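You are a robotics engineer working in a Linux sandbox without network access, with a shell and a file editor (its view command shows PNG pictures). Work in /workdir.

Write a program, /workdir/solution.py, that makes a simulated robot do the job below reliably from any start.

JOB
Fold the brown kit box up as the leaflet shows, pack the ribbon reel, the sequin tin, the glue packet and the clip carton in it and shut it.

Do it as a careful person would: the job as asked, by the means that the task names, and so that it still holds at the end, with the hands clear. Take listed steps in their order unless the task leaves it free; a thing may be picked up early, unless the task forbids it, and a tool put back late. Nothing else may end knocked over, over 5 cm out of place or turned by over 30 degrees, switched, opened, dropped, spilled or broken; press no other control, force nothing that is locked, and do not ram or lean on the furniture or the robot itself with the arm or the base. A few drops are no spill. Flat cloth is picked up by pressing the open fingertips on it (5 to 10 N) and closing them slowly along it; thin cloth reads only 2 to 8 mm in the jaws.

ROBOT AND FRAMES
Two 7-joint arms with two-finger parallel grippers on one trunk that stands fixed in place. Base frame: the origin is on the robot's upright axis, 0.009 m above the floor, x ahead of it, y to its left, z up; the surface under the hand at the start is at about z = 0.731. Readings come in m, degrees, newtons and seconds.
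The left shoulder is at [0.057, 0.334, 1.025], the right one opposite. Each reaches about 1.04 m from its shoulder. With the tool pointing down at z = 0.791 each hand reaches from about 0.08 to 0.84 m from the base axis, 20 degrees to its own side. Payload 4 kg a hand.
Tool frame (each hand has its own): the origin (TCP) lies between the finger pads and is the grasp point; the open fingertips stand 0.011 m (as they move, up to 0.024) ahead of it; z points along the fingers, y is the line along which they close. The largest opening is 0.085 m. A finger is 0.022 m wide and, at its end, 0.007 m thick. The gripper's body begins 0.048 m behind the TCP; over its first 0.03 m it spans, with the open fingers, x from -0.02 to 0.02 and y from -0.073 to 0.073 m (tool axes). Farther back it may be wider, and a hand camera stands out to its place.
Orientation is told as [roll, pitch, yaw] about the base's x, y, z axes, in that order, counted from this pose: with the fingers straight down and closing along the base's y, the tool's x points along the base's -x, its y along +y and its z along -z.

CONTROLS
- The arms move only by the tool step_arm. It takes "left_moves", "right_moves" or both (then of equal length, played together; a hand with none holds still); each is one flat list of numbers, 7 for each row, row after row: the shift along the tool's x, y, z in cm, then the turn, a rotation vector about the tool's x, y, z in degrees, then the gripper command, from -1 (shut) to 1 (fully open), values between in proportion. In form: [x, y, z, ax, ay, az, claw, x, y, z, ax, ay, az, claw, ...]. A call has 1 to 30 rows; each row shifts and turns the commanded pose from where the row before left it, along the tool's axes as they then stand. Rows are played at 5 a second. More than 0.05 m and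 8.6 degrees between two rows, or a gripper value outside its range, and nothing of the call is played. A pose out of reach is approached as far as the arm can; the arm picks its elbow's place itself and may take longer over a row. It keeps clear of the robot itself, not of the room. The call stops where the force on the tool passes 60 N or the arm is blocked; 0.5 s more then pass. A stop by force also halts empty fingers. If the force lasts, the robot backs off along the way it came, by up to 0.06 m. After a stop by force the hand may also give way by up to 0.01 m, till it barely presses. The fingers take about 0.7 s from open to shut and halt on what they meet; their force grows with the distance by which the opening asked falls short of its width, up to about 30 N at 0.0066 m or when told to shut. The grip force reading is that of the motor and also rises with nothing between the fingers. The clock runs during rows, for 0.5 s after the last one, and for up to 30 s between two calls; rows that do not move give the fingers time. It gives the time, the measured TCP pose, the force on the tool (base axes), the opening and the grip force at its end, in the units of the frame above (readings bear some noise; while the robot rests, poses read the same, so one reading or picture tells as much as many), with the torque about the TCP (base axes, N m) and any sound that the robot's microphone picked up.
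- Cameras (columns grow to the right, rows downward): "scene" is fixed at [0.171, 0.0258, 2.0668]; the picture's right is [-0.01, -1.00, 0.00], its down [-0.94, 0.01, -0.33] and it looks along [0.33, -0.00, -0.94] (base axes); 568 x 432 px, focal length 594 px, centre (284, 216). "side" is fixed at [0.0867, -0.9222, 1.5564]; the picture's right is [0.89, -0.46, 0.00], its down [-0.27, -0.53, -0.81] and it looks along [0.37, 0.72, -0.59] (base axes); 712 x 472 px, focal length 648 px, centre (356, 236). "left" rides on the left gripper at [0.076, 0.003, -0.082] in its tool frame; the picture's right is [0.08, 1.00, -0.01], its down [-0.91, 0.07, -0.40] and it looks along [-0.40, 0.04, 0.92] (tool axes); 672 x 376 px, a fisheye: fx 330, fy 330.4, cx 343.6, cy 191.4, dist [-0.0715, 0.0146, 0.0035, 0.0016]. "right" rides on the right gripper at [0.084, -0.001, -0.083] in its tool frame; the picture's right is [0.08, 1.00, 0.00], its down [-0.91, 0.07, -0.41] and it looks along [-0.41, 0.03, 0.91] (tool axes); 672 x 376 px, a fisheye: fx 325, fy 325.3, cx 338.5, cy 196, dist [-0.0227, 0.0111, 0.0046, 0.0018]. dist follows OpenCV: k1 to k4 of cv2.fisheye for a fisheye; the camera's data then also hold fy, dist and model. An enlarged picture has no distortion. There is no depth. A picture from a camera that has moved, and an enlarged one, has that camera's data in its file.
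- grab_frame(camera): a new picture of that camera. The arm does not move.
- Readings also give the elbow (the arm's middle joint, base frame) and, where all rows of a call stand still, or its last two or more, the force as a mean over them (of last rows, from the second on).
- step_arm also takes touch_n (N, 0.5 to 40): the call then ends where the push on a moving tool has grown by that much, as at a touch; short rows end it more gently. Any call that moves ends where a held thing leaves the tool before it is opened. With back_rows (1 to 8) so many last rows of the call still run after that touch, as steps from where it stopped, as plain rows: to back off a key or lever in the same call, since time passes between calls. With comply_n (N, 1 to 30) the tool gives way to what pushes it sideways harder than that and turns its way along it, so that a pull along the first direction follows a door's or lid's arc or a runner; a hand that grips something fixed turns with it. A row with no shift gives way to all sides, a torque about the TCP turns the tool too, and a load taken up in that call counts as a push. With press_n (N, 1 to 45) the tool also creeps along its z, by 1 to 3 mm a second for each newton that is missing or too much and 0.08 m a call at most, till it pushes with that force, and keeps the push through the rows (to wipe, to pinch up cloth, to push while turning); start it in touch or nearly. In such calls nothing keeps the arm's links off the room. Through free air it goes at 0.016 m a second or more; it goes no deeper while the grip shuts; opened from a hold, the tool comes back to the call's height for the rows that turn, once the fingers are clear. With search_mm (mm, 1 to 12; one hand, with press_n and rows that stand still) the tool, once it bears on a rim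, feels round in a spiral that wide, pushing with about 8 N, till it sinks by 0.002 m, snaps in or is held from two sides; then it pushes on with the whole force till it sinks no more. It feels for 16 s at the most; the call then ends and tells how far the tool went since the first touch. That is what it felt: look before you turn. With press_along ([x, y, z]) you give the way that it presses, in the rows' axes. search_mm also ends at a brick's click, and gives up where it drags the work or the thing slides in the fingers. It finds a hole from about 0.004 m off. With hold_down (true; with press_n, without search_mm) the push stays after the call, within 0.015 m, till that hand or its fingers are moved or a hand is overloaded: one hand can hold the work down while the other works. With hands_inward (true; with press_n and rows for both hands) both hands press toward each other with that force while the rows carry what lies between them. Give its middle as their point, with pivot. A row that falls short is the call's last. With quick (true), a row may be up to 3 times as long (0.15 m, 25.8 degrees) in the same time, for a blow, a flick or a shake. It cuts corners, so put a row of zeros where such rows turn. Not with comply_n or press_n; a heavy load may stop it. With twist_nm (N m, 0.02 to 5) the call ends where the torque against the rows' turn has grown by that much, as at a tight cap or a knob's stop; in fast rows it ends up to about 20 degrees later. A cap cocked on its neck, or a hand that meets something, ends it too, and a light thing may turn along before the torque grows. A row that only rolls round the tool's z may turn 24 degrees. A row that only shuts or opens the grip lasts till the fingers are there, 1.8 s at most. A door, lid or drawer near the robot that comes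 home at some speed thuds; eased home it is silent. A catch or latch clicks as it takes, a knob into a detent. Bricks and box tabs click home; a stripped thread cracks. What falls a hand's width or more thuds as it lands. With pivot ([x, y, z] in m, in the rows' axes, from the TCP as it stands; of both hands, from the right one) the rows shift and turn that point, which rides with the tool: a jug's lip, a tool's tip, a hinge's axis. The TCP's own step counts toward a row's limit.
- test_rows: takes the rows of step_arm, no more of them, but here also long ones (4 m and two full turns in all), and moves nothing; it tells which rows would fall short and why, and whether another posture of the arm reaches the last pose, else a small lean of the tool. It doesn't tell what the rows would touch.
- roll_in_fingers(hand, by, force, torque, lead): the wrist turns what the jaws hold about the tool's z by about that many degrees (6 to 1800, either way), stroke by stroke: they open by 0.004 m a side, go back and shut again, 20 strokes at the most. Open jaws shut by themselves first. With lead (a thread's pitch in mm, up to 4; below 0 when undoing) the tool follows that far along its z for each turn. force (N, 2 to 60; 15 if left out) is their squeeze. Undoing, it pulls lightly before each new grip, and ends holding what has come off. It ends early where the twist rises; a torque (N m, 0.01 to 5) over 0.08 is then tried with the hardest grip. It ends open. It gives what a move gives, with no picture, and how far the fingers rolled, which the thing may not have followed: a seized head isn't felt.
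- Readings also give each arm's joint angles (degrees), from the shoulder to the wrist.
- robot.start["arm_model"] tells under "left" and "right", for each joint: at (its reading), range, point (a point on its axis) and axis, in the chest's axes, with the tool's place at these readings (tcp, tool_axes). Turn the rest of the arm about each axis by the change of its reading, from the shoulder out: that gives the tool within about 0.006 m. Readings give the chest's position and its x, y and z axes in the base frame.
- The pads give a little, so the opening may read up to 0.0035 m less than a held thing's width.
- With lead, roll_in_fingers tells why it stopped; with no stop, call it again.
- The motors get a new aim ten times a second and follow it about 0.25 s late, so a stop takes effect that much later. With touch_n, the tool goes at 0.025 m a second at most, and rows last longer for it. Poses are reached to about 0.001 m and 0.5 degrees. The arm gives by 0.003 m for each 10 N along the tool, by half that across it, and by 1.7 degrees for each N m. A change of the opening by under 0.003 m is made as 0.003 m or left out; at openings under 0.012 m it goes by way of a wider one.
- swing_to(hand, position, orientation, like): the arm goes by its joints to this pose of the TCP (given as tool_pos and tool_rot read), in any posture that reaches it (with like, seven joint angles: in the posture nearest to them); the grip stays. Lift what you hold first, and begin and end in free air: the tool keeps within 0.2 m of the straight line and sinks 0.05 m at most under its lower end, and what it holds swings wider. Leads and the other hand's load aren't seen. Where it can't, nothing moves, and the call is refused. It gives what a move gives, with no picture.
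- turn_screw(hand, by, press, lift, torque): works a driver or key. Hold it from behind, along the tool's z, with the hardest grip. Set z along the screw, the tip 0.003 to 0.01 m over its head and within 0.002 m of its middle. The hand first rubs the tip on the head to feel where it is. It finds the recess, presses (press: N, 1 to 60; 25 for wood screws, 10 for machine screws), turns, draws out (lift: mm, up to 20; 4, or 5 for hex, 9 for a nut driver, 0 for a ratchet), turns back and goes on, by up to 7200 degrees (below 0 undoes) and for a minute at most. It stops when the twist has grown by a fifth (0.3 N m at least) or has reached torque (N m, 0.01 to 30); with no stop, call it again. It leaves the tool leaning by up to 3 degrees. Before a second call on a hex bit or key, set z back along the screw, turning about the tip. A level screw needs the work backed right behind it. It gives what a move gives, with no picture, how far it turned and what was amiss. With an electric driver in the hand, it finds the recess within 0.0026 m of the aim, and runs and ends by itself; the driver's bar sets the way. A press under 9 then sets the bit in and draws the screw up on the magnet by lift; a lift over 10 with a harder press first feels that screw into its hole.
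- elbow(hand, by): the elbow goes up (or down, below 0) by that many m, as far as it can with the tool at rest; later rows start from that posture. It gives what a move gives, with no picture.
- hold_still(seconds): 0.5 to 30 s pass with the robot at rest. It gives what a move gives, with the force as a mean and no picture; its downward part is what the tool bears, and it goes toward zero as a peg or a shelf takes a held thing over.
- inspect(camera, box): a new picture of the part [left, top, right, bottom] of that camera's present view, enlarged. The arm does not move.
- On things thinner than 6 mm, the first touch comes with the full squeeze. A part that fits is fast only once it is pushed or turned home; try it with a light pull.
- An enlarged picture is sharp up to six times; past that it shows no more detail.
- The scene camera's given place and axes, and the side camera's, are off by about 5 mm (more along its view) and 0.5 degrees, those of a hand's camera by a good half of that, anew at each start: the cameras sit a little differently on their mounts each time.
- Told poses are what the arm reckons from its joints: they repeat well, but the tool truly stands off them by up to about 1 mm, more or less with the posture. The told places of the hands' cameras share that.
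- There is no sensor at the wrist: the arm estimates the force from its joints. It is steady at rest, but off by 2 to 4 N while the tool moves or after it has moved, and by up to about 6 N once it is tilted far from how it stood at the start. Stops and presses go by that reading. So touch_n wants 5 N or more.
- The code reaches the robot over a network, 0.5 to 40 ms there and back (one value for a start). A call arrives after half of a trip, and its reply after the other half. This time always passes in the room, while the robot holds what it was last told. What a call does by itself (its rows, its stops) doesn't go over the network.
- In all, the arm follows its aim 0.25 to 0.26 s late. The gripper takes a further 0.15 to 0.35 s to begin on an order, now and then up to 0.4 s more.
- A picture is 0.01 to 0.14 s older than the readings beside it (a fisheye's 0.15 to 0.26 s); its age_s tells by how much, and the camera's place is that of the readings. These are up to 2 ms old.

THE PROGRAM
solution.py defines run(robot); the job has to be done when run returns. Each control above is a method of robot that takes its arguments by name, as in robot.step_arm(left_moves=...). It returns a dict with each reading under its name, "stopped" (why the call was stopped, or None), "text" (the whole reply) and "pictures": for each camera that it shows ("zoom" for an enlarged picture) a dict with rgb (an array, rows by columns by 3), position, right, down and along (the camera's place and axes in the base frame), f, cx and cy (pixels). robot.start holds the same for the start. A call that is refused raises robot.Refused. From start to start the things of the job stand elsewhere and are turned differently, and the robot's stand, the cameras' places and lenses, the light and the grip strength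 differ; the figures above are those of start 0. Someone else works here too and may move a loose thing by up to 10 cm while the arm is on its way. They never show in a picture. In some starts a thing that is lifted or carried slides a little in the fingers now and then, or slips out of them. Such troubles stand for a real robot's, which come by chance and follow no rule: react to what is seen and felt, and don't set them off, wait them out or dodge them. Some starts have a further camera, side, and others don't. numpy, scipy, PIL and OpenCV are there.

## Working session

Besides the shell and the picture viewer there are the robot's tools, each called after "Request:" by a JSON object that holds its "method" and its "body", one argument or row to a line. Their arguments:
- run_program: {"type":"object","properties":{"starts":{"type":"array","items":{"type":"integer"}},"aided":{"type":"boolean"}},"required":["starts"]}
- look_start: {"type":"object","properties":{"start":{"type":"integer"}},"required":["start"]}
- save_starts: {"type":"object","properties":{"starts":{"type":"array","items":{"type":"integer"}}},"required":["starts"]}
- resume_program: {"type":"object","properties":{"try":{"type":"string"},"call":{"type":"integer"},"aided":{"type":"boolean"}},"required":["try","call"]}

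Start 0 reads:
time: 0.0
left_tool_pos: [0.4643, 0.2838, 1.0116]
left_tool_rot: [0.0, -0.1, 0.1]
left_wrist_force: [0.0, 0.0, 0.0]
left_ft_torque: [0.0, 0.0, 0.0]
left_width: 0.085
left_grip_force: 0.2
left_joint angles: [-40.0, 33.7, -75.1, 93.4, 33.2, 78.8, 140.5]
left_elbow: [0.2281, 0.4849, 1.3779]
right_tool_pos: [0.5063, -0.1961, 0.9749]
right_tool_rot: [0.0, 0.0, 0.0]
right_wrist_force: [0.0, 0.0, 0.0]
right_ft_torque: [0.0, 0.0, 0.0]
right_width: 0.085
right_grip_force: 0.0
right_joint angles: [-13.7, 33.3, -49.7, 86.8, 26.1, 72.0, 140.6]
right_elbow: [0.2791, -0.3909, 1.3791]
chest position: [-0.0001, 0.0, 1.0247]
chest axes: [[1.0, -0.0002, 0.0], [0.0002, 1.0, 0.0], [0.0, 0.0, 1.0]]
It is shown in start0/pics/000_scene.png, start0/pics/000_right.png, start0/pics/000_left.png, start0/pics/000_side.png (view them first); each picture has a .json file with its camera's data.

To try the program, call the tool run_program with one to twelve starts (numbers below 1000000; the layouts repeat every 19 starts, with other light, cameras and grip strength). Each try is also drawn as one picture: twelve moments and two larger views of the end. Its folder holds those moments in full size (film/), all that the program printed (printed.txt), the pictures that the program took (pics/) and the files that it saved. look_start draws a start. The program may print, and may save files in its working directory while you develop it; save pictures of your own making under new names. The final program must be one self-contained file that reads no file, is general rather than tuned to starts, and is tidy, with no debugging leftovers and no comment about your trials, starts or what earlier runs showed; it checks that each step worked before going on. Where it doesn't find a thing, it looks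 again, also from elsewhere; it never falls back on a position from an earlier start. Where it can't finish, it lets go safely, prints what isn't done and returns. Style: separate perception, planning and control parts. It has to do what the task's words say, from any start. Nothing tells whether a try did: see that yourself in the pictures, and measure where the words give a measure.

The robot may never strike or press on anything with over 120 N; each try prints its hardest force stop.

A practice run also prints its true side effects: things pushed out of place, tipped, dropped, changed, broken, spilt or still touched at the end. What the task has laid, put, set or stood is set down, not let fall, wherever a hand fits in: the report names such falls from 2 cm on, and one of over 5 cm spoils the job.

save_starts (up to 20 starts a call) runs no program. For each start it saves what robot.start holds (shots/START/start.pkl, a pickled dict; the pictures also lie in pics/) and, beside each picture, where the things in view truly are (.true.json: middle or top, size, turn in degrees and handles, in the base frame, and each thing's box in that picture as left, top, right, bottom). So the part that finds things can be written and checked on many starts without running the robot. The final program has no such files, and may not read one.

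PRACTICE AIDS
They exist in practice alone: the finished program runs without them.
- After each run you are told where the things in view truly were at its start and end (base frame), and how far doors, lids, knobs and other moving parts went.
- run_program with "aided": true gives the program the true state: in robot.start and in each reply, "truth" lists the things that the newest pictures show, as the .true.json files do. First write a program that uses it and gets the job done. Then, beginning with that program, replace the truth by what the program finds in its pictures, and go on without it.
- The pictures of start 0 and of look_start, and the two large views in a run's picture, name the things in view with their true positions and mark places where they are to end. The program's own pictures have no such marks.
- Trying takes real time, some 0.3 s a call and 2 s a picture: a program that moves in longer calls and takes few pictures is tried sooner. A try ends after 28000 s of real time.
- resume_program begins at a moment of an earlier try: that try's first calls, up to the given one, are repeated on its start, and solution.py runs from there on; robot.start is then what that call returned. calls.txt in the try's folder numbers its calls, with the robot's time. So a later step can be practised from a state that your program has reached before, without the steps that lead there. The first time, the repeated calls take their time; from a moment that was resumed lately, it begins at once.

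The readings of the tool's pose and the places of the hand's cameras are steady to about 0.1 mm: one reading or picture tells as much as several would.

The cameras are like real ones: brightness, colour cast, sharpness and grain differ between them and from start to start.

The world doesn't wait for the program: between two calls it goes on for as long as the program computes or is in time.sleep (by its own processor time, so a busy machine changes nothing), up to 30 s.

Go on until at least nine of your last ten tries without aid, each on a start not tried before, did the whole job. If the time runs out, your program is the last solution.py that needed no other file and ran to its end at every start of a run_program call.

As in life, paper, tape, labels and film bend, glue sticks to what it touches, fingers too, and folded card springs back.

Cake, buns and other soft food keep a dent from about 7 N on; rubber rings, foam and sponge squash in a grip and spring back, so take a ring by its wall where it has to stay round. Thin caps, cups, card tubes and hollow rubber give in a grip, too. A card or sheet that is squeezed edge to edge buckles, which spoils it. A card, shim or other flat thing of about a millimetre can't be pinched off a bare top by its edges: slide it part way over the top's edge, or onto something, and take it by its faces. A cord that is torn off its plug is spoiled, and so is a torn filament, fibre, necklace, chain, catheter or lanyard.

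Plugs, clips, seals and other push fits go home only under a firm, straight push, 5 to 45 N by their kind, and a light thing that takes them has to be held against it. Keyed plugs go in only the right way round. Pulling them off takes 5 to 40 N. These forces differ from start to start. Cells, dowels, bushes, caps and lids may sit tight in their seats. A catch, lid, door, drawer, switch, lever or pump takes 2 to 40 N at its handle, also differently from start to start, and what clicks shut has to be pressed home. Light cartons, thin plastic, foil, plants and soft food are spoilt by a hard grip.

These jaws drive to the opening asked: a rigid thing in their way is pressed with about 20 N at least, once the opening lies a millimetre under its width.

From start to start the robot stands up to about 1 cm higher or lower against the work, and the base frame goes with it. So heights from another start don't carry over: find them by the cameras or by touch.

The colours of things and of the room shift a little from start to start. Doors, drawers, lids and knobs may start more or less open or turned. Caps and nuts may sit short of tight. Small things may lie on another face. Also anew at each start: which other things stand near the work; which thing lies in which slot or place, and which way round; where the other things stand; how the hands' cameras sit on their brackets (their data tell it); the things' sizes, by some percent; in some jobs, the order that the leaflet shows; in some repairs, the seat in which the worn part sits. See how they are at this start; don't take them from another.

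```bash
cd /workdir && ls -laR . | head -50 && cat start0/pics/*.json
```

```text
.:
total 16
drwxr-xr-x  4 agent agent 4096 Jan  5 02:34 .
drwxr-xr-x 22 root  root  4096 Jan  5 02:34 ..
drwxr-xr-x  2 agent agent 4096 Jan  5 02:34 pics
drwxr-xr-x  3 agent agent 4096 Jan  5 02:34 start0

./pics:
total 8
drwxr-xr-x 2 agent agent 4096 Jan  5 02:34 .
drwxr-xr-x 4 agent agent 4096 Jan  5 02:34 ..

./start0:
total 12
drwxr-xr-x 3 agent agent 4096 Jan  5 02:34 .
drwxr-xr-x 4 agent agent 4096 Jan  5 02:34 ..
drwxr-xr-x 2 agent agent 4096 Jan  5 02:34 pics

./start0/pics:
total 1488
drwxr-xr-x 2 agent agent   4096 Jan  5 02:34 .
drwxr-xr-x 3 agent agent   4096 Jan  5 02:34 ..
-rw-r--r-- 1 agent agent    273 Jan  1  1970 000_left.json
-rw-r--r-- 1 agent agent 352544 Jan  1  1970 000_left.png
-rw-r--r-- 1 agent agent    275 Jan  1  1970 000_right.json
-rw-r--r-- 1 agent agent 323484 Jan  1  1970 000_right.png
-rw-r--r-- 1 agent agent    198 Jan  1  1970 000_scene.json
-rw-r--r-- 1 agent agent 331037 Jan  1  1970 000_scene.png
-rw-r--r-- 1 agent agent    199 Jan  1  1970 000_side.json
-rw-r--r-- 1 agent agent 484356 Jan  1  1970 000_side.png
{"position": [0.3873, 0.2858, 1.0943], "right": [-0.0799, 0.9968, 0.0097], "down": [0.912, 0.0691, 0.4044], "along": [0.4024, 0.0412, -0.9145], "f": 330.0, "cx": 343.6, "cy": 191.4, "fy": 330.4, "dist": [-0.0715, 0.0146, 0.0035, 0.0016], "model": "fisheye", "age_s": 0.215}{"position": [0.4211, -0.1964, 1.0588], "right": [-0.0795, 0.9969, -0.0042], "down": [0.9078, 0.0742, 0.4128], "along": [0.4118, 0.029, -0.9108], "f": 325.0, "cx": 338.5, "cy": 196.0, "fy": 325.3, "dist": [-0.0227, 0.0111, 0.0046, 0.0018], "model": "fisheye", "age_s": 0.163}{"position": [0.171, 0.0258, 2.0668], "right": [-0.0135, -0.9999, 0.0], "down": [-0.9441, 0.0128, -0.3295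], "along": [0.3295, -0.0045, -0.9442], "f": 593.5, "cx": 284.0, "cy": 216.0, "age_s": 0.119}{"position": [0.0867, -0.9222, 1.5564], "right": [0.8883, -0.4592, 0.0], "down": [-0.2724, -0.5269, -0.8051], "along": [0.3697, 0.7152, -0.5931], "f": 648.4, "cx": 356.0, "cy": 236.0, "age_s": 0.082}
```

View /workdir/start0/pics/000_scene.png

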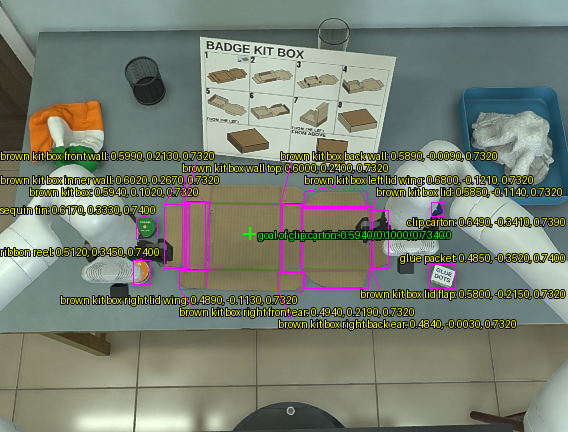

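View /workdir/start0/pics/000_side.png

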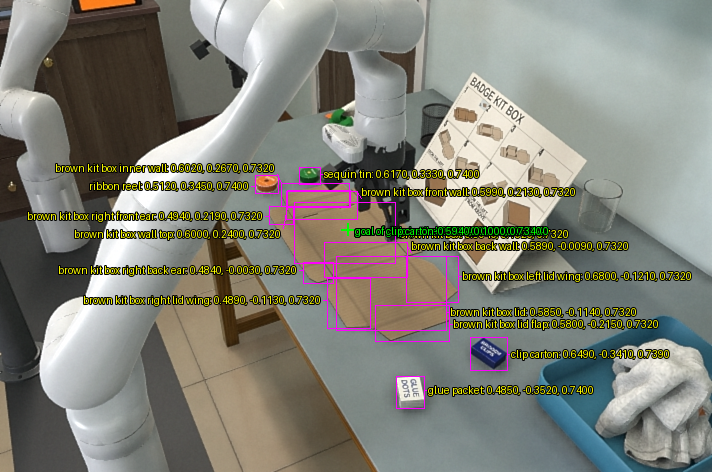

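View /workdir/start0/pics/000_left.png

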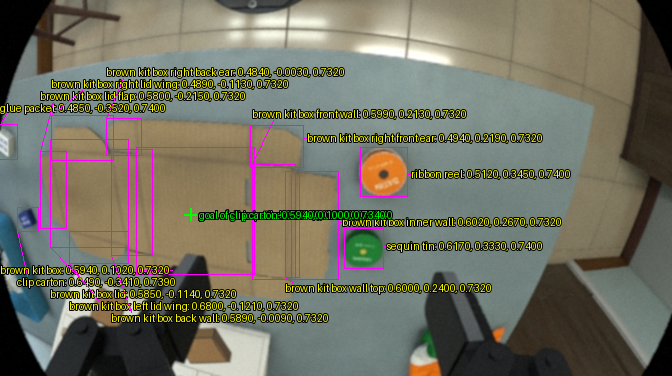

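View /workdir/start0/pics/000_right.png

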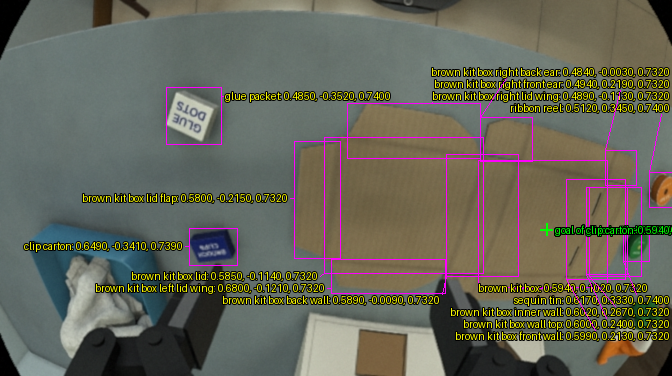

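Request:
{"method": "save_starts", "body": {
  "starts": [0,1,2,3,4,5,6,7,8,9,10,11,12,13,14,15,16,17,18]
}}

```text
shots/0: start.pkl, pics/000_scene.true.json, pics/000_right.true.json, pics/000_left.true.json, pics/000_side.true.json
shots/1: start.pkl, pics/000_scene.true.json, pics/000_right.true.json, pics/000_left.true.json, pics/000_side.true.json
shots/2: start.pkl, pics/000_scene.true.json, pics/000_right.true.json, pics/000_left.true.json, pics/000_side.true.json
shots/3: start.pkl, pics/000_scene.true.json, pics/000_right.true.json, pics/000_left.true.json, pics/000_side.true.json
shots/4: start.pkl, pics/000_scene.true.json, pics/000_right.true.json, pics/000_left.true.json, pics/000_side.true.json
shots/5: start.pkl, pics/000_scene.true.json, pics/000_right.true.json, pics/000_left.true.json, pics/000_side.true.json
shots/6: start.pkl, pics/000_scene.true.json, pics/000_right.true.json, pics/000_left.true.json, pics/000_side.true.json
shots/7: start.pkl, pics/000_scene.true.json, pics/000_right.true.json, pics/000_left.true.json, pics/000_side.true.json
shots/8: start.pkl, pics/000_scene.true.json, pics/000_right.true.json, pics/000_left.true.json, pics/000_side.true.json
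shots/9: start.pkl, pics/000_scene.true.json, pics/000_right.true.json, pics/000_left.true.json, pics/000_side.true.json
shots/10: start.pkl, pics/000_scene.true.json, pics/000_right.true.json, pics/000_left.true.json, pics/000_side.true.json
shots/11: start.pkl, pics/000_scene.true.json, pics/000_right.true.json, pics/000_left.true.json, pics/000_side.true.json
shots/12: start.pkl, pics/000_scene.true.json, pics/000_right.true.json, pics/000_left.true.json, pics/000_side.true.json
shots/13: start.pkl, pics/000_scene.true.json, pics/000_right.true.json, pics/000_left.true.json, pics/000_side.true.json
shots/14: start.pkl, pics/000_scene.true.json, pics/000_right.true.json, pics/000_left.true.json, pics/000_side.true.json
shots/15: start.pkl, pics/000_scene.true.json, pics/000_right.true.json, pics/000_left.true.json, pics/000_side.true.json
shots/16: start.pkl, pics/000_scene.true.json, pics/000_right.true.json, pics/000_left.true.json, pics/000_side.true.json
shots/17: start.pkl, pics/000_scene.true.json, pics/000_right.true.json, pics/000_left.true.json, pics/000_side.true.json
shots/18: start.pkl, pics/000_scene.true.json, pics/000_right.true.json, pics/000_left.true.json, pics/000_side.true.json
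```

```bash
cd /workdir && ls shots/0 shots/0/pics && cat shots/0/pics/*scene*.true.json; nproc; free -g; python3 -c "import mujoco" ; pip list 2>/dev/null
```

```text
shots/0:
pics
start.pkl

shots/0/pics:
000_left.json
000_left.png
000_left.true.json
000_right.json
000_right.png
000_right.true.json
000_scene.json
000_scene.png
000_scene.true.json
000_side.json
000_side.png
000_side.true.json
{"time_s": 0.0, "things": [{"name": "brown kit box", "centre": [0.594, 0.102, 0.732], "size": [0.163, 0.173, 0.003], "yaw": 177.0, "tilt": 0, "foot_top_z": [0.731, 0.734], "box": [205, 203, 282, 271]}, {"name": "ribbon reel", "centre": [0.512, 0.345, 0.74], "size": [0.053, 0.053, 0.018], "yaw": -66.0, "tilt": 0, "foot_top_z": [0.731, 0.749], "box": [133, 260, 150, 284]}, {"name": "brown kit box inside", "top": [0.594, 0.1, 0.734], "size": [0.136, 0.136], "yaw": 177.0}, {"name": "sequin tin", "centre": [0.617, 0.333, 0.74], "size": [0.051, 0.051, 0.019], "yaw": -93.0, "tilt": 0, "foot_top_z": [0.731, 0.749], "box": [136, 217, 157, 239]}, {"name": "glue packet", "centre": [0.485, -0.352, 0.74], "size": [0.047, 0.038, 0.019], "yaw": -113.0, "tilt": 0, "foot_top_z": [0.731, 0.75], "box": [429, 264, 455, 288]}, {"name": "clip carton", "centre": [0.649, -0.341, 0.739], "size": [0.051, 0.033, 0.018], "yaw": -75.0, "tilt": 0, "foot_top_z": [0.731, 0.748], "box": [431, 202, 443, 216]}, {"name": "brown kit box lid flap", "centre": [0.58, -0.215, 0.732], "handles": [[0.579, -0.227, 0.732]], "moves": "turns", "axis": [-1.0, 0.04, 0.0], "pivot": [0.581, -0.195, 0.732], "now": 0.0, "shut_open": [90.0, 0.0], "box": [370, 210, 388, 268]}, {"name": "brown kit box right lid wing", "centre": [0.489, -0.113, 0.732], "handles": [[0.475, -0.123, 0.732]], "moves": "turns", "axis": [0.04, 1.0, 0.0], "pivot":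 [0.508, -0.111, 0.732], "now": 0.0, "shut_open": [90.0, 0.0], "box": [304, 269, 368, 288]}, {"name": "brown kit box lid", "centre": [0.585, -0.114, 0.732], "moves": "turns", "axis": [-1.0, 0.04, 0.0], "pivot": [0.588, -0.032, 0.732], "now": 0.0, "shut_open": [90.0, 0.0], "box": [301, 206, 372, 271]}, {"name": "brown kit box right front ear", "centre": [0.494, 0.219, 0.732], "handles": [[0.499, 0.242, 0.732]], "moves": "turns", "axis": [1.0, -0.04, 0.0], "pivot": [0.492, 0.19, 0.732], "now": -0.0, "shut_open": [90.0, 0.0], "box": [179, 270, 206, 289]}, {"name": "brown kit box left lid wing", "centre": [0.68, -0.121, 0.732], "handles": [[0.693, -0.133, 0.732]], "moves": "turns", "axis": [-0.04, -1.0, 0.0], "pivot": [0.661, -0.117, 0.732], "now": 0.0, "shut_open": [90.0, 0.0], "box": [304, 191, 367, 208]}, {"name": "brown kit box right back ear", "centre": [0.484, -0.003, 0.732], "handles": [[0.487, -0.024, 0.732]], "moves": "turns", "axis": [-1.0, 0.04, 0.0], "pivot": [0.484, 0.024, 0.732], "now": 0.0, "shut_open": [90.0, 0.0], "box": [278, 272, 303, 291]}, {"name": "brown kit box inner wall", "centre": [0.602, 0.267, 0.732], "handles": [[0.602, 0.283, 0.732]], "moves": "turns", "axis": [1.0, -0.04, 0.0], "pivot": [0.601, 0.243, 0.732], "now": 0.0, "shut_open": [90.0, 0.0], "box": [164, 204, 186, 268]}, {"name": "brown kit box wall top", "centre": [0.6, 0.24, 0.732], "moves": "turns", "axis": [1.0, -0.04, 0.0], "pivot": [0.6, 0.237, 0.732], "now": -0.0, "shut_open": [90.0, 0.0], "box": [182, 204, 189, 268]}, {"name": "brown kit box back wall", "centre": [0.589, -0.009, 0.732], "moves": "turns", "axis": [-1.0, 0.04, 0.0], "pivot": [0.59, 0.016, 0.732], "now": -0.0, "shut_open": [90.0, 0.0], "box": [280, 204, 302, 271]}, {"name": "brown kit box front wall", "centre": [0.599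, 0.213, 0.732], "moves": "turns", "axis": [1.0, -0.04, 0.0], "pivot": [0.598, 0.189, 0.732], "now": -0.0, "shut_open": [90.0, 0.0], "box": [184, 202, 209, 270]}]}2
               total        used        free      shared  buff/cache   available
Mem:               3           0           3           0           0           3
Swap:              0           0           0
```

```bash
cd /workdir && python3 -c "
import json,glob,pickle
for s in range(19):
    seen={}
    for f in sorted(glob.glob(f'shots/{s}/pics/*.true.json')):
        for t in json.load(open(f))['things']:
            seen.setdefault(t['name'],t)
    if s==0:
        for k,t in seen.items():
            t=dict(t); t.pop('box',None); print(t)
    print(s,[(k[:11],t['centre'],t['size'],t['yaw']) for k,t in seen.items() if 'size' in t and 'centre' in t])
d=pickle.load(open('shots/0/start.pkl','rb'))
print(d.keys()); print(d['text']); print(d['arm_model']); print({k:(list(v.keys())) for k,v in d['pictures'].items()})
"; python3 --version; python3 -c "import cv2,scipy,numpy;print(cv2.__version__,scipy.__version__,numpy.__version__)"; python3 -c "import mujoco; print(mujoco.__version__)"; python3 -c "import matplotlib"
```

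```text
{'name': 'brown kit box', 'centre': [0.594, 0.102, 0.732], 'size': [0.163, 0.173, 0.003], 'yaw': 177.0, 'tilt': 0, 'foot_top_z': [0.731, 0.734]}
{'name': 'ribbon reel', 'centre': [0.512, 0.345, 0.74], 'size': [0.053, 0.053, 0.018], 'yaw': -66.0, 'tilt': 0, 'foot_top_z': [0.731, 0.749]}
{'name': 'brown kit box inside', 'top': [0.594, 0.1, 0.734], 'size': [0.136, 0.136], 'yaw': 177.0}
{'name': 'sequin tin', 'centre': [0.617, 0.333, 0.74], 'size': [0.051, 0.051, 0.019], 'yaw': -93.0, 'tilt': 0, 'foot_top_z': [0.731, 0.749]}
{'name': 'glue packet', 'centre': [0.485, -0.352, 0.74], 'size': [0.047, 0.038, 0.019], 'yaw': -113.0, 'tilt': 0, 'foot_top_z': [0.731, 0.75]}
{'name': 'clip carton', 'centre': [0.649, -0.341, 0.739], 'size': [0.051, 0.033, 0.018], 'yaw': -75.0, 'tilt': 0, 'foot_top_z': [0.731, 0.748]}
{'name': 'brown kit box lid flap', 'centre': [0.58, -0.215, 0.732], 'handles': [[0.579, -0.227, 0.732]], 'moves': 'turns', 'axis': [-1.0, 0.04, 0.0], 'pivot': [0.581, -0.195, 0.732], 'now': 0.0, 'shut_open': [90.0, 0.0]}
{'name': 'brown kit box right lid wing', 'centre': [0.489, -0.113, 0.732], 'handles': [[0.475, -0.123, 0.732]], 'moves': 'turns', 'axis': [0.04, 1.0, 0.0], 'pivot': [0.508, -0.111, 0.732], 'now': 0.0, 'shut_open': [90.0, 0.0]}
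{'name': 'brown kit box lid', 'centre': [0.585, -0.114, 0.732], 'moves': 'turns', 'axis': [-1.0, 0.04, 0.0], 'pivot': [0.588, -0.032, 0.732], 'now': 0.0, 'shut_open': [90.0, 0.0]}
{'name': 'brown kit box right front ear', 'centre': [0.494, 0.219, 0.732], 'handles': [[0.499, 0.242, 0.732]], 'moves': 'turns', 'axis': [1.0, -0.04, 0.0], 'pivot': [0.492, 0.19, 0.732], 'now': -0.0, 'shut_open': [90.0, 0.0]}
{'name': 'brown kit box left lid wing', 'centre': [0.68, -0.121, 0.732], 'handles': [[0.693, -0.133, 0.732]], 'moves': 'turns', 'axis': [-0.04, -1.0, 0.0], 'pivot': [0.661, -0.117, 0.732], 'now': 0.0, 'shut_open': [90.0, 0.0]}
{'name': 'brown kit box right back ear', 'centre': [0.484, -0.003, 0.732], 'handles': [[0.487, -0.024, 0.732]], 'moves': 'turns', 'axis': [-1.0, 0.04, 0.0], 'pivot': [0.484, 0.024, 0.732], 'now': 0.0, 'shut_open': [90.0, 0.0]}
{'name': 'brown kit box inner wall', 'centre': [0.602, 0.267, 0.732], 'handles': [[0.602, 0.283, 0.732]], 'moves': 'turns', 'axis': [1.0, -0.04, 0.0], 'pivot': [0.601, 0.243, 0.732], 'now': 0.0, 'shut_open': [90.0, 0.0]}
{'name': 'brown kit box wall top', 'centre': [0.6, 0.24, 0.732], 'moves': 'turns', 'axis': [1.0, -0.04, 0.0], 'pivot': [0.6, 0.237, 0.732], 'now': -0.0, 'shut_open': [90.0, 0.0]}
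{'name': 'brown kit box back wall', 'centre': [0.589, -0.009, 0.732], 'moves': 'turns', 'axis': [-1.0, 0.04, 0.0], 'pivot': [0.59, 0.016, 0.732], 'now': -0.0, 'shut_open': [90.0, 0.0]}
{'name': 'brown kit box front wall', 'centre': [0.599, 0.213, 0.732], 'moves': 'turns', 'axis': [1.0, -0.04, 0.0], 'pivot': [0.598, 0.189, 0.732], 'now': -0.0, 'shut_open': [90.0, 0.0]}
0 [('brown kit b', [0.594, 0.102, 0.732], [0.163, 0.173, 0.003], 177.0), ('ribbon reel', [0.512, 0.345, 0.74], [0.053, 0.053, 0.018], -66.0), ('sequin tin', [0.617, 0.333, 0.74], [0.051, 0.051, 0.019], -93.0), ('glue packet', [0.485, -0.352, 0.74], [0.047, 0.038, 0.019], -113.0), ('clip carton', [0.649, -0.341, 0.739], [0.051, 0.033, 0.018], -75.0)]
1 [('brown kit b', [0.425, 0.105, 0.735], [0.163, 0.173, 0.003], 156.0), ('ribbon reel', [0.437, 0.362, 0.742], [0.046, 0.046, 0.018], -88.0), ('sequin tin', [0.529, 0.384, 0.744], [0.045, 0.045, 0.021], -91.0), ('glue packet', [0.398, -0.291, 0.744], [0.054, 0.043, 0.021], -116.0), ('clip carton', [0.497, -0.324, 0.743], [0.053, 0.035, 0.019], -125.0)]
2 [('brown kit b', [0.464, 0.129, 0.75], [0.163, 0.173, 0.003], 139.0), ('ribbon reel', [0.392, 0.374, 0.757], [0.049, 0.049, 0.017], -100.0), ('sequin tin', [0.503, 0.413, 0.758], [0.047, 0.047, 0.02], -72.0), ('glue packet', [0.439, -0.256, 0.758], [0.054, 0.043, 0.02], -85.0), ('clip carton', [0.59, -0.278, 0.757], [0.051, 0.034, 0.017], -80.0)]
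3 [('brown kit b', [0.509, 0.063, 0.738], [0.163, 0.173, 0.003], -179.0), ('ribbon reel', [0.453, 0.348, 0.746], [0.05, 0.05, 0.019], -100.0), ('sequin tin', [0.614, 0.291, 0.746], [0.044, 0.044, 0.02], -102.0), ('glue packet', [0.398, -0.414, 0.747], [0.048, 0.038, 0.021], -72.0), ('clip carton', [0.515, -0.374, 0.745], [0.054, 0.035, 0.019], -87.0)]
4 [('brown kit b', [0.48, 0.219, 0.731], [0.163, 0.173, 0.003], -170.0), ('ribbon reel', [0.449, 0.468, 0.739], [0.052, 0.052, 0.019], -83.0), ('sequin tin', [0.593, 0.451, 0.74], [0.047, 0.047, 0.021], -76.0), ('glue packet', [0.513, -0.182, 0.739], [0.048, 0.038, 0.019], -54.0), ('clip carton', [0.595, -0.218, 0.739], [0.052, 0.034, 0.019], -74.0)]
5 [('brown kit b', [0.566, 0.078, 0.733], [0.163, 0.173, 0.003], 157.0), ('ribbon reel', [0.589, 0.318, 0.74], [0.048, 0.048, 0.017], -81.0), ('sequin tin', [0.649, 0.34, 0.742], [0.05, 0.05, 0.021], -97.0), ('glue packet', [0.446, -0.397, 0.74], [0.053, 0.042, 0.019], -134.0), ('clip carton', [0.59, -0.331, 0.74], [0.056, 0.036, 0.018], -83.0)]
6 [('brown kit b', [0.571, 0.144, 0.742], [0.163, 0.173, 0.003], 169.0), ('ribbon reel', [0.495, 0.44, 0.749], [0.052, 0.052, 0.017], -92.0), ('sequin tin', [0.611, 0.382, 0.75], [0.046, 0.046, 0.019], -69.0), ('glue packet', [0.43, -0.262, 0.75], [0.047, 0.038, 0.02], -115.0), ('clip carton', [0.603, -0.318, 0.749], [0.054, 0.035, 0.018], -106.0)]
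7 [('brown kit b', [0.478, 0.134, 0.743], [0.163, 0.173, 0.003], 170.0), ('ribbon reel', [0.378, 0.349, 0.751], [0.053, 0.053, 0.019], -88.0), ('sequin tin', [0.514, 0.401, 0.751], [0.046, 0.046, 0.02], -102.0), ('glue packet', [0.433, -0.349, 0.752], [0.051, 0.041, 0.021], -99.0), ('clip carton', [0.496, -0.291, 0.75], [0.055, 0.036, 0.018], -112.0)]
8 [('brown kit b', [0.495, 0.039, 0.74], [0.163, 0.173, 0.003], 172.0), ('ribbon reel', [0.504, 0.297, 0.748], [0.047, 0.047, 0.018], -71.0), ('sequin tin', [0.57, 0.335, 0.749], [0.048, 0.048, 0.019], -51.0), ('glue packet', [0.51, -0.346, 0.749], [0.048, 0.039, 0.02], -110.0), ('clip carton', [0.681, -0.387, 0.748], [0.054, 0.035, 0.018], -143.0)]
9 [('brown kit b', [0.525, 0.09, 0.736], [0.163, 0.173, 0.003], 174.0), ('ribbon reel', [0.485, 0.348, 0.744], [0.047, 0.047, 0.019], -104.0), ('sequin tin', [0.612, 0.324, 0.745], [0.05, 0.05, 0.021], -134.0), ('glue packet', [0.431, -0.283, 0.745], [0.048, 0.038, 0.021], -98.0), ('clip carton', [0.517, -0.34, 0.744], [0.057, 0.037, 0.019], -92.0)]
10 [('brown kit b', [0.458, 0.04, 0.735], [0.163, 0.173, 0.003], -169.0), ('ribbon reel', [0.376, 0.302, 0.742], [0.054, 0.054, 0.017], -94.0), ('sequin tin', [0.474, 0.297, 0.744], [0.051, 0.051, 0.021], -74.0), ('glue packet', [0.438, -0.36, 0.744], [0.052, 0.041, 0.02], -56.0), ('clip carton', [0.518, -0.384, 0.742], [0.06, 0.039, 0.017], -125.0), ('box leaflet', [0.734, 0.018, 0.866], [0.42, 0.193, 0.265], -84.0)]
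11 [('brown kit b', [0.513, 0.107, 0.736], [0.163, 0.173, 0.003], -178.0), ('ribbon reel', [0.486, 0.347, 0.744], [0.046, 0.046, 0.019], -60.0), ('sequin tin', [0.589, 0.344, 0.744], [0.046, 0.046, 0.019], -87.0), ('glue packet', [0.527, -0.273, 0.745], [0.047, 0.037, 0.021], -79.0), ('clip carton', [0.693, -0.331, 0.744], [0.057, 0.037, 0.019], -130.0)]
12 [('brown kit b', [0.586, 0.027, 0.732], [0.163, 0.173, 0.003], -179.0), ('ribbon reel', [0.523, 0.307, 0.739], [0.048, 0.048, 0.017], -99.0), ('sequin tin', [0.608, 0.289, 0.74], [0.045, 0.045, 0.019], -94.0), ('glue packet', [0.522, -0.372, 0.741], [0.054, 0.043, 0.021], -75.0), ('clip carton', [0.608, -0.402, 0.74], [0.057, 0.037, 0.019], -85.0)]
13 [('brown kit b', [0.373, -0.049, 0.748], [0.163, 0.173, 0.003], 175.0), ('ribbon reel', [0.38, 0.196, 0.756], [0.047, 0.047, 0.018], -91.0), ('sequin tin', [0.483, 0.193, 0.756], [0.052, 0.052, 0.019], -134.0), ('glue packet', [0.317, -0.467, 0.756], [0.049, 0.039, 0.02], -84.0), ('clip carton', [0.434, -0.461, 0.755], [0.051, 0.033, 0.018], -71.0)]
14 [('brown kit b', [0.609, 0.018, 0.734], [0.163, 0.173, 0.003], -178.0), ('ribbon reel', [0.469, 0.292, 0.741], [0.051, 0.051, 0.017], -111.0), ('sequin tin', [0.599, 0.257, 0.742], [0.045, 0.045, 0.02], -81.0), ('glue packet', [0.537, -0.398, 0.742], [0.054, 0.043, 0.019], -99.0), ('clip carton', [0.656, -0.409, 0.742], [0.052, 0.034, 0.019], -111.0)]
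15 [('brown kit b', [0.503, 0.014, 0.737], [0.163, 0.173, 0.003], 154.0), ('ribbon reel', [0.41, 0.281, 0.744], [0.053, 0.053, 0.018], -83.0), ('sequin tin', [0.52, 0.28, 0.746], [0.049, 0.049, 0.021], -105.0), ('glue packet', [0.389, -0.439, 0.745], [0.052, 0.041, 0.019], -83.0), ('clip carton', [0.532, -0.38, 0.744], [0.051, 0.034, 0.017], -62.0)]
16 [('brown kit b', [0.54, 0.069, 0.738], [0.163, 0.173, 0.003], -167.0), ('ribbon reel', [0.492, 0.365, 0.745], [0.05, 0.05, 0.018], -100.0), ('sequin tin', [0.595, 0.346, 0.747], [0.051, 0.051, 0.021], -110.0), ('glue packet', [0.557, -0.316, 0.747], [0.053, 0.043, 0.02], -103.0), ('clip carton', [0.718, -0.345, 0.746], [0.053, 0.035, 0.019], -118.0), ('tumbler', [0.471, 0.537, 0.782], [0.08, 0.078, 0.092], -19.0)]
17 [('brown kit b', [0.443, 0.017, 0.743], [0.163, 0.173, 0.003], 167.0), ('ribbon reel', [0.374, 0.291, 0.751], [0.047, 0.047, 0.018], -83.0), ('sequin tin', [0.505, 0.226, 0.752], [0.052, 0.052, 0.02], -45.0), ('glue packet', [0.392, -0.389, 0.751], [0.047, 0.037, 0.019], -73.0), ('clip carton', [0.492, -0.356, 0.75], [0.059, 0.038, 0.017], -74.0)]
18 [('brown kit b', [0.434, 0.099, 0.744], [0.163, 0.173, 0.003], 130.0), ('ribbon reel', [0.403, 0.329, 0.751], [0.05, 0.05, 0.018], -93.0), ('sequin tin', [0.537, 0.41, 0.753], [0.048, 0.048, 0.021], -107.0), ('glue packet', [0.438, -0.278, 0.752], [0.053, 0.043, 0.02], -66.0), ('clip carton', [0.544, -0.301, 0.751], [0.051, 0.033, 0.019], -97.0)]
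dict_keys(['stopped', 'text', 'time', 'left_tool_pos', 'left_tool_rot', 'left_wrist_force', 'left_ft_torque', 'left_width', 'left_grip_force', 'left_joint angles', 'left_elbow', 'right_tool_pos', 'right_tool_rot', 'right_wrist_force', 'right_ft_torque', 'right_width', 'right_grip_force', 'right_joint angles', 'right_elbow', 'chest position', 'chest axes', 'pictures', 'arm_model'])
time: 0.0
left_tool_pos: [0.4643, 0.2838, 1.0116]
left_tool_rot: [0.0, -0.1, 0.1]
left_wrist_force: [0.0, 0.0, 0.0]
left_ft_torque: [0.0, 0.0, 0.0]
left_width: 0.085
left_grip_force: 0.2
left_joint angles: [-40.0, 33.7, -75.1, 93.4, 33.2, 78.8, 140.5]
left_elbow: [0.2281, 0.4849, 1.3779]
right_tool_pos: [0.5063, -0.1961, 0.9749]
right_tool_rot: [0.0, 0.0, 0.0]
right_wrist_force: [0.0, 0.0, 0.0]
right_ft_torque: [0.0, 0.0, 0.0]
right_width: 0.085
right_grip_force: 0.0
right_joint angles: [-13.7, 33.3, -49.7, 86.8, 26.1, 72.0, 140.6]
right_elbow: [0.2791, -0.3909, 1.3791]
chest position: [-0.0001, 0.0, 1.0247]
chest axes: [[1.0, -0.0002, 0.0], [0.0002, 1.0, 0.0], [0.0, 0.0, 1.0]]
{'left': {'at': [-40.03, 33.7, -75.09, 93.45, 33.18, 78.8, 140.51], 'range': [[-175.0, 175.0], [-126.0, 126.0], [-175.0, 175.0], [2.0, 145.0], [-175.0, 175.0], [-117.0, 117.0], [-175.0, 175.0]], 'point': [[0.06, 0.33, -0.1284], [0.0565, 0.3341, 0.0], [0.1418, 0.4141, 0.175], [0.2283, 0.4846, 0.3535], [0.3835, 0.3502, 0.3168], [0.4638, 0.2841, 0.2964], [0.464, 0.284, 0.1289]], 'axis': [[0.0, 0.0, -1.0], [-0.6432, 0.7657, 0.0], [0.4248, 0.3568, 0.832], [0.4502, 0.7141, -0.5362], [0.7584, -0.6227, -0.1925], [0.6347, 0.7727, 0.001], [0.002, -0.0003, -1.0]], 'slides': [False, False, False, False, False, False, False], 'tcp': [0.4643, 0.2839, -0.0131], 'tool_axes': [[-1.0, -0.0016, -0.002], [-0.0016, 1.0, -0.0003], [0.002, -0.0003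, -1.0]]}, 'right': {'at': [-13.75, 33.35, -49.71, 86.84, 26.11, 72.02, 140.59], 'range': [[-175.0, 175.0], [-126.0, 126.0], [-175.0, 175.0], [2.0, 145.0], [-175.0, 175.0], [-117.0, 117.0], [-175.0, 175.0]], 'point': [[0.06, -0.33, -0.1284], [0.0587, -0.3352, 0.0], [0.1695, -0.3689, 0.1757], [0.2789, -0.3914, 0.3542], [0.429, -0.2605, 0.2924], [0.5067, -0.1963, 0.2597], [0.5065, -0.1961, 0.0923]], 'axis': [[0.0, 0.0, 1.0], [0.2376, 0.9714, 0.0], [-0.534, 0.1306, -0.8354], [-0.4653, 0.7796, 0.4193], [-0.7344, -0.6044, 0.3089], [-0.6353, 0.7723, 0.0007], [0.0006, -0.0004, 1.0]], 'slides': [False, False, False, False, False, False, False], 'tcp': [0.5064, -0.196, -0.0498], 'tool_axes': [[-1.0, -0.0006, 0.0006], [-0.0006, 1.0, 0.0004], [-0.0006, 0.0004, -1.0]]}}
{'scene': ['position', 'right', 'down', 'along', 'f', 'cx', 'cy', 'age_s', 'rgb'], 'right': ['position', 'right', 'down', 'along', 'f', 'cx', 'cy', 'fy', 'dist', 'model', 'age_s', 'rgb'], 'left': ['position', 'right', 'down', 'along', 'f', 'cx', 'cy', 'fy', 'dist', 'model', 'age_s', 'rgb'], 'side': ['position', 'right', 'down', 'along', 'f', 'cx', 'cy', 'age_s', 'rgb']}
Python 3.13.15
4.12.0 1.16.1 2.3.5
3.10.0Traceback (most recent call last):
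  File "<string>", line 1, in <module>
    import matplotlib
ModuleNotFoundError: No module named 'matplotlib'
```

```bash
cd /workdir && python3 -c "
from PIL import Image
W=Image.new('RGB',(568*3,432*3))
for i in range(9):
    W.paste(Image.open(f'shots/{i}/pics/000_scene.png'),(568*(i%3),432*(i//3)))
W.save('pics/m0.png')
W=Image.new('RGB',(568*3,432*4))
for i in range(10):
    W.paste(Image.open(f'shots/{i+9}/pics/000_scene.png'),(568*(i%3),432*(i//3)))
W.save('pics/m1.png')
"
```

```text
(no output)
```

View /workdir/pics/m0.png

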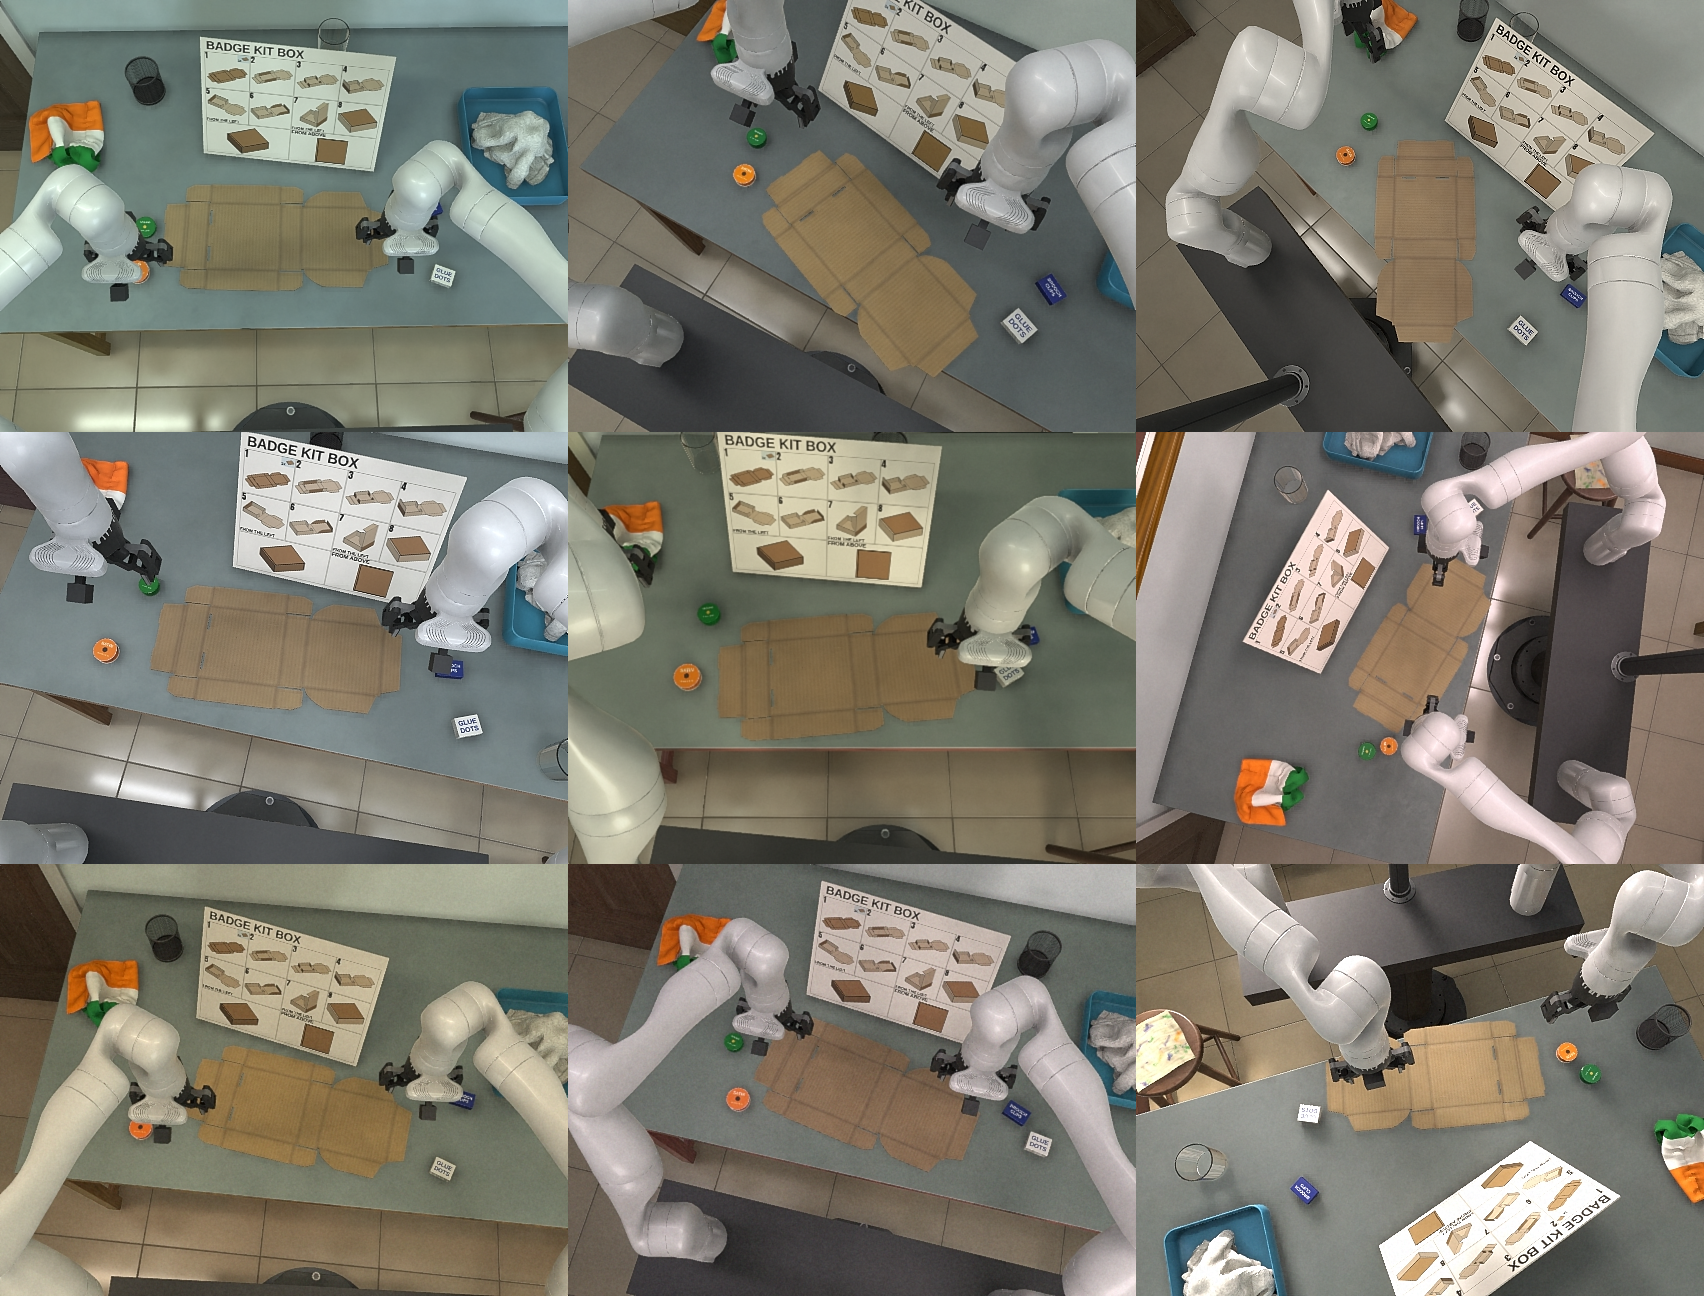

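View /workdir/pics/m1.png

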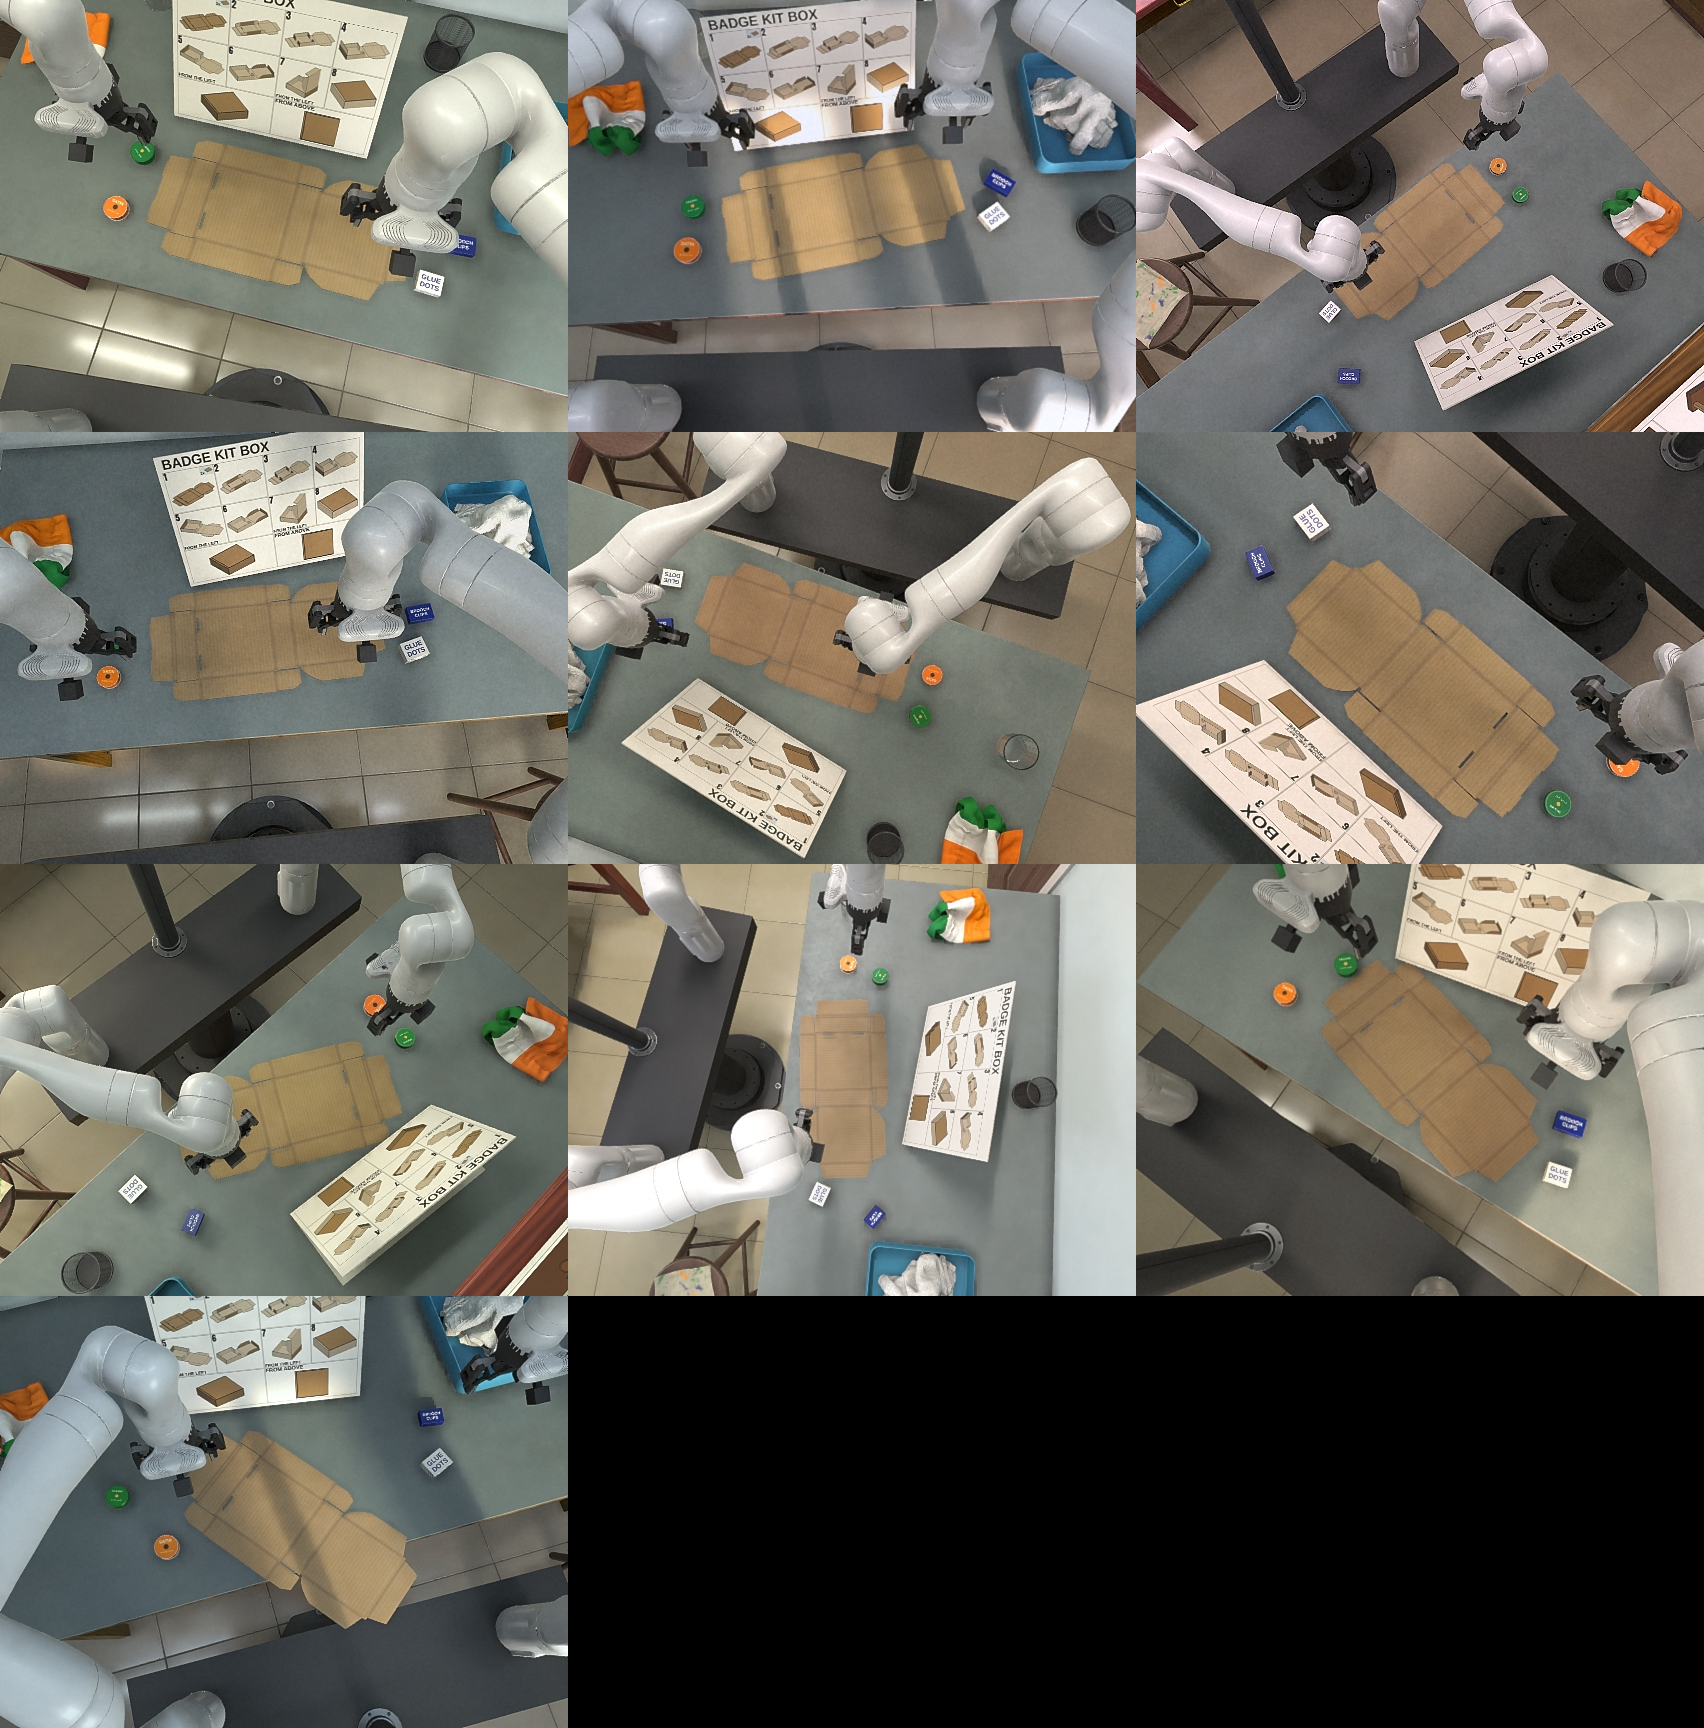

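```bash
cd /workdir && cat > solution.py <<'E'
def run(robot):
    for box in ([195,30,400,180],[198,45,298,95],[295,50,395,105],[198,85,298,130],[290,90,390,140],[198,120,390,175],[160,175,290,300],[270,175,400,300]):
        r=robot.inspect(camera='scene',box=box)
        print(r['text'], r['pictures']['zoom']['rgb'].shape)
    r=robot.inspect(camera='left',box=[200,100,360,300])
    print(r['text'], {k:v for k,v in r['pictures']['zoom'].items() if k!='rgb'}, r['pictures']['zoom']['rgb'].shape)
    r=robot.inspect(camera='right',box=[280,90,540,310])
    print(r.get('truth'))
E
```

```text
(no output)
```

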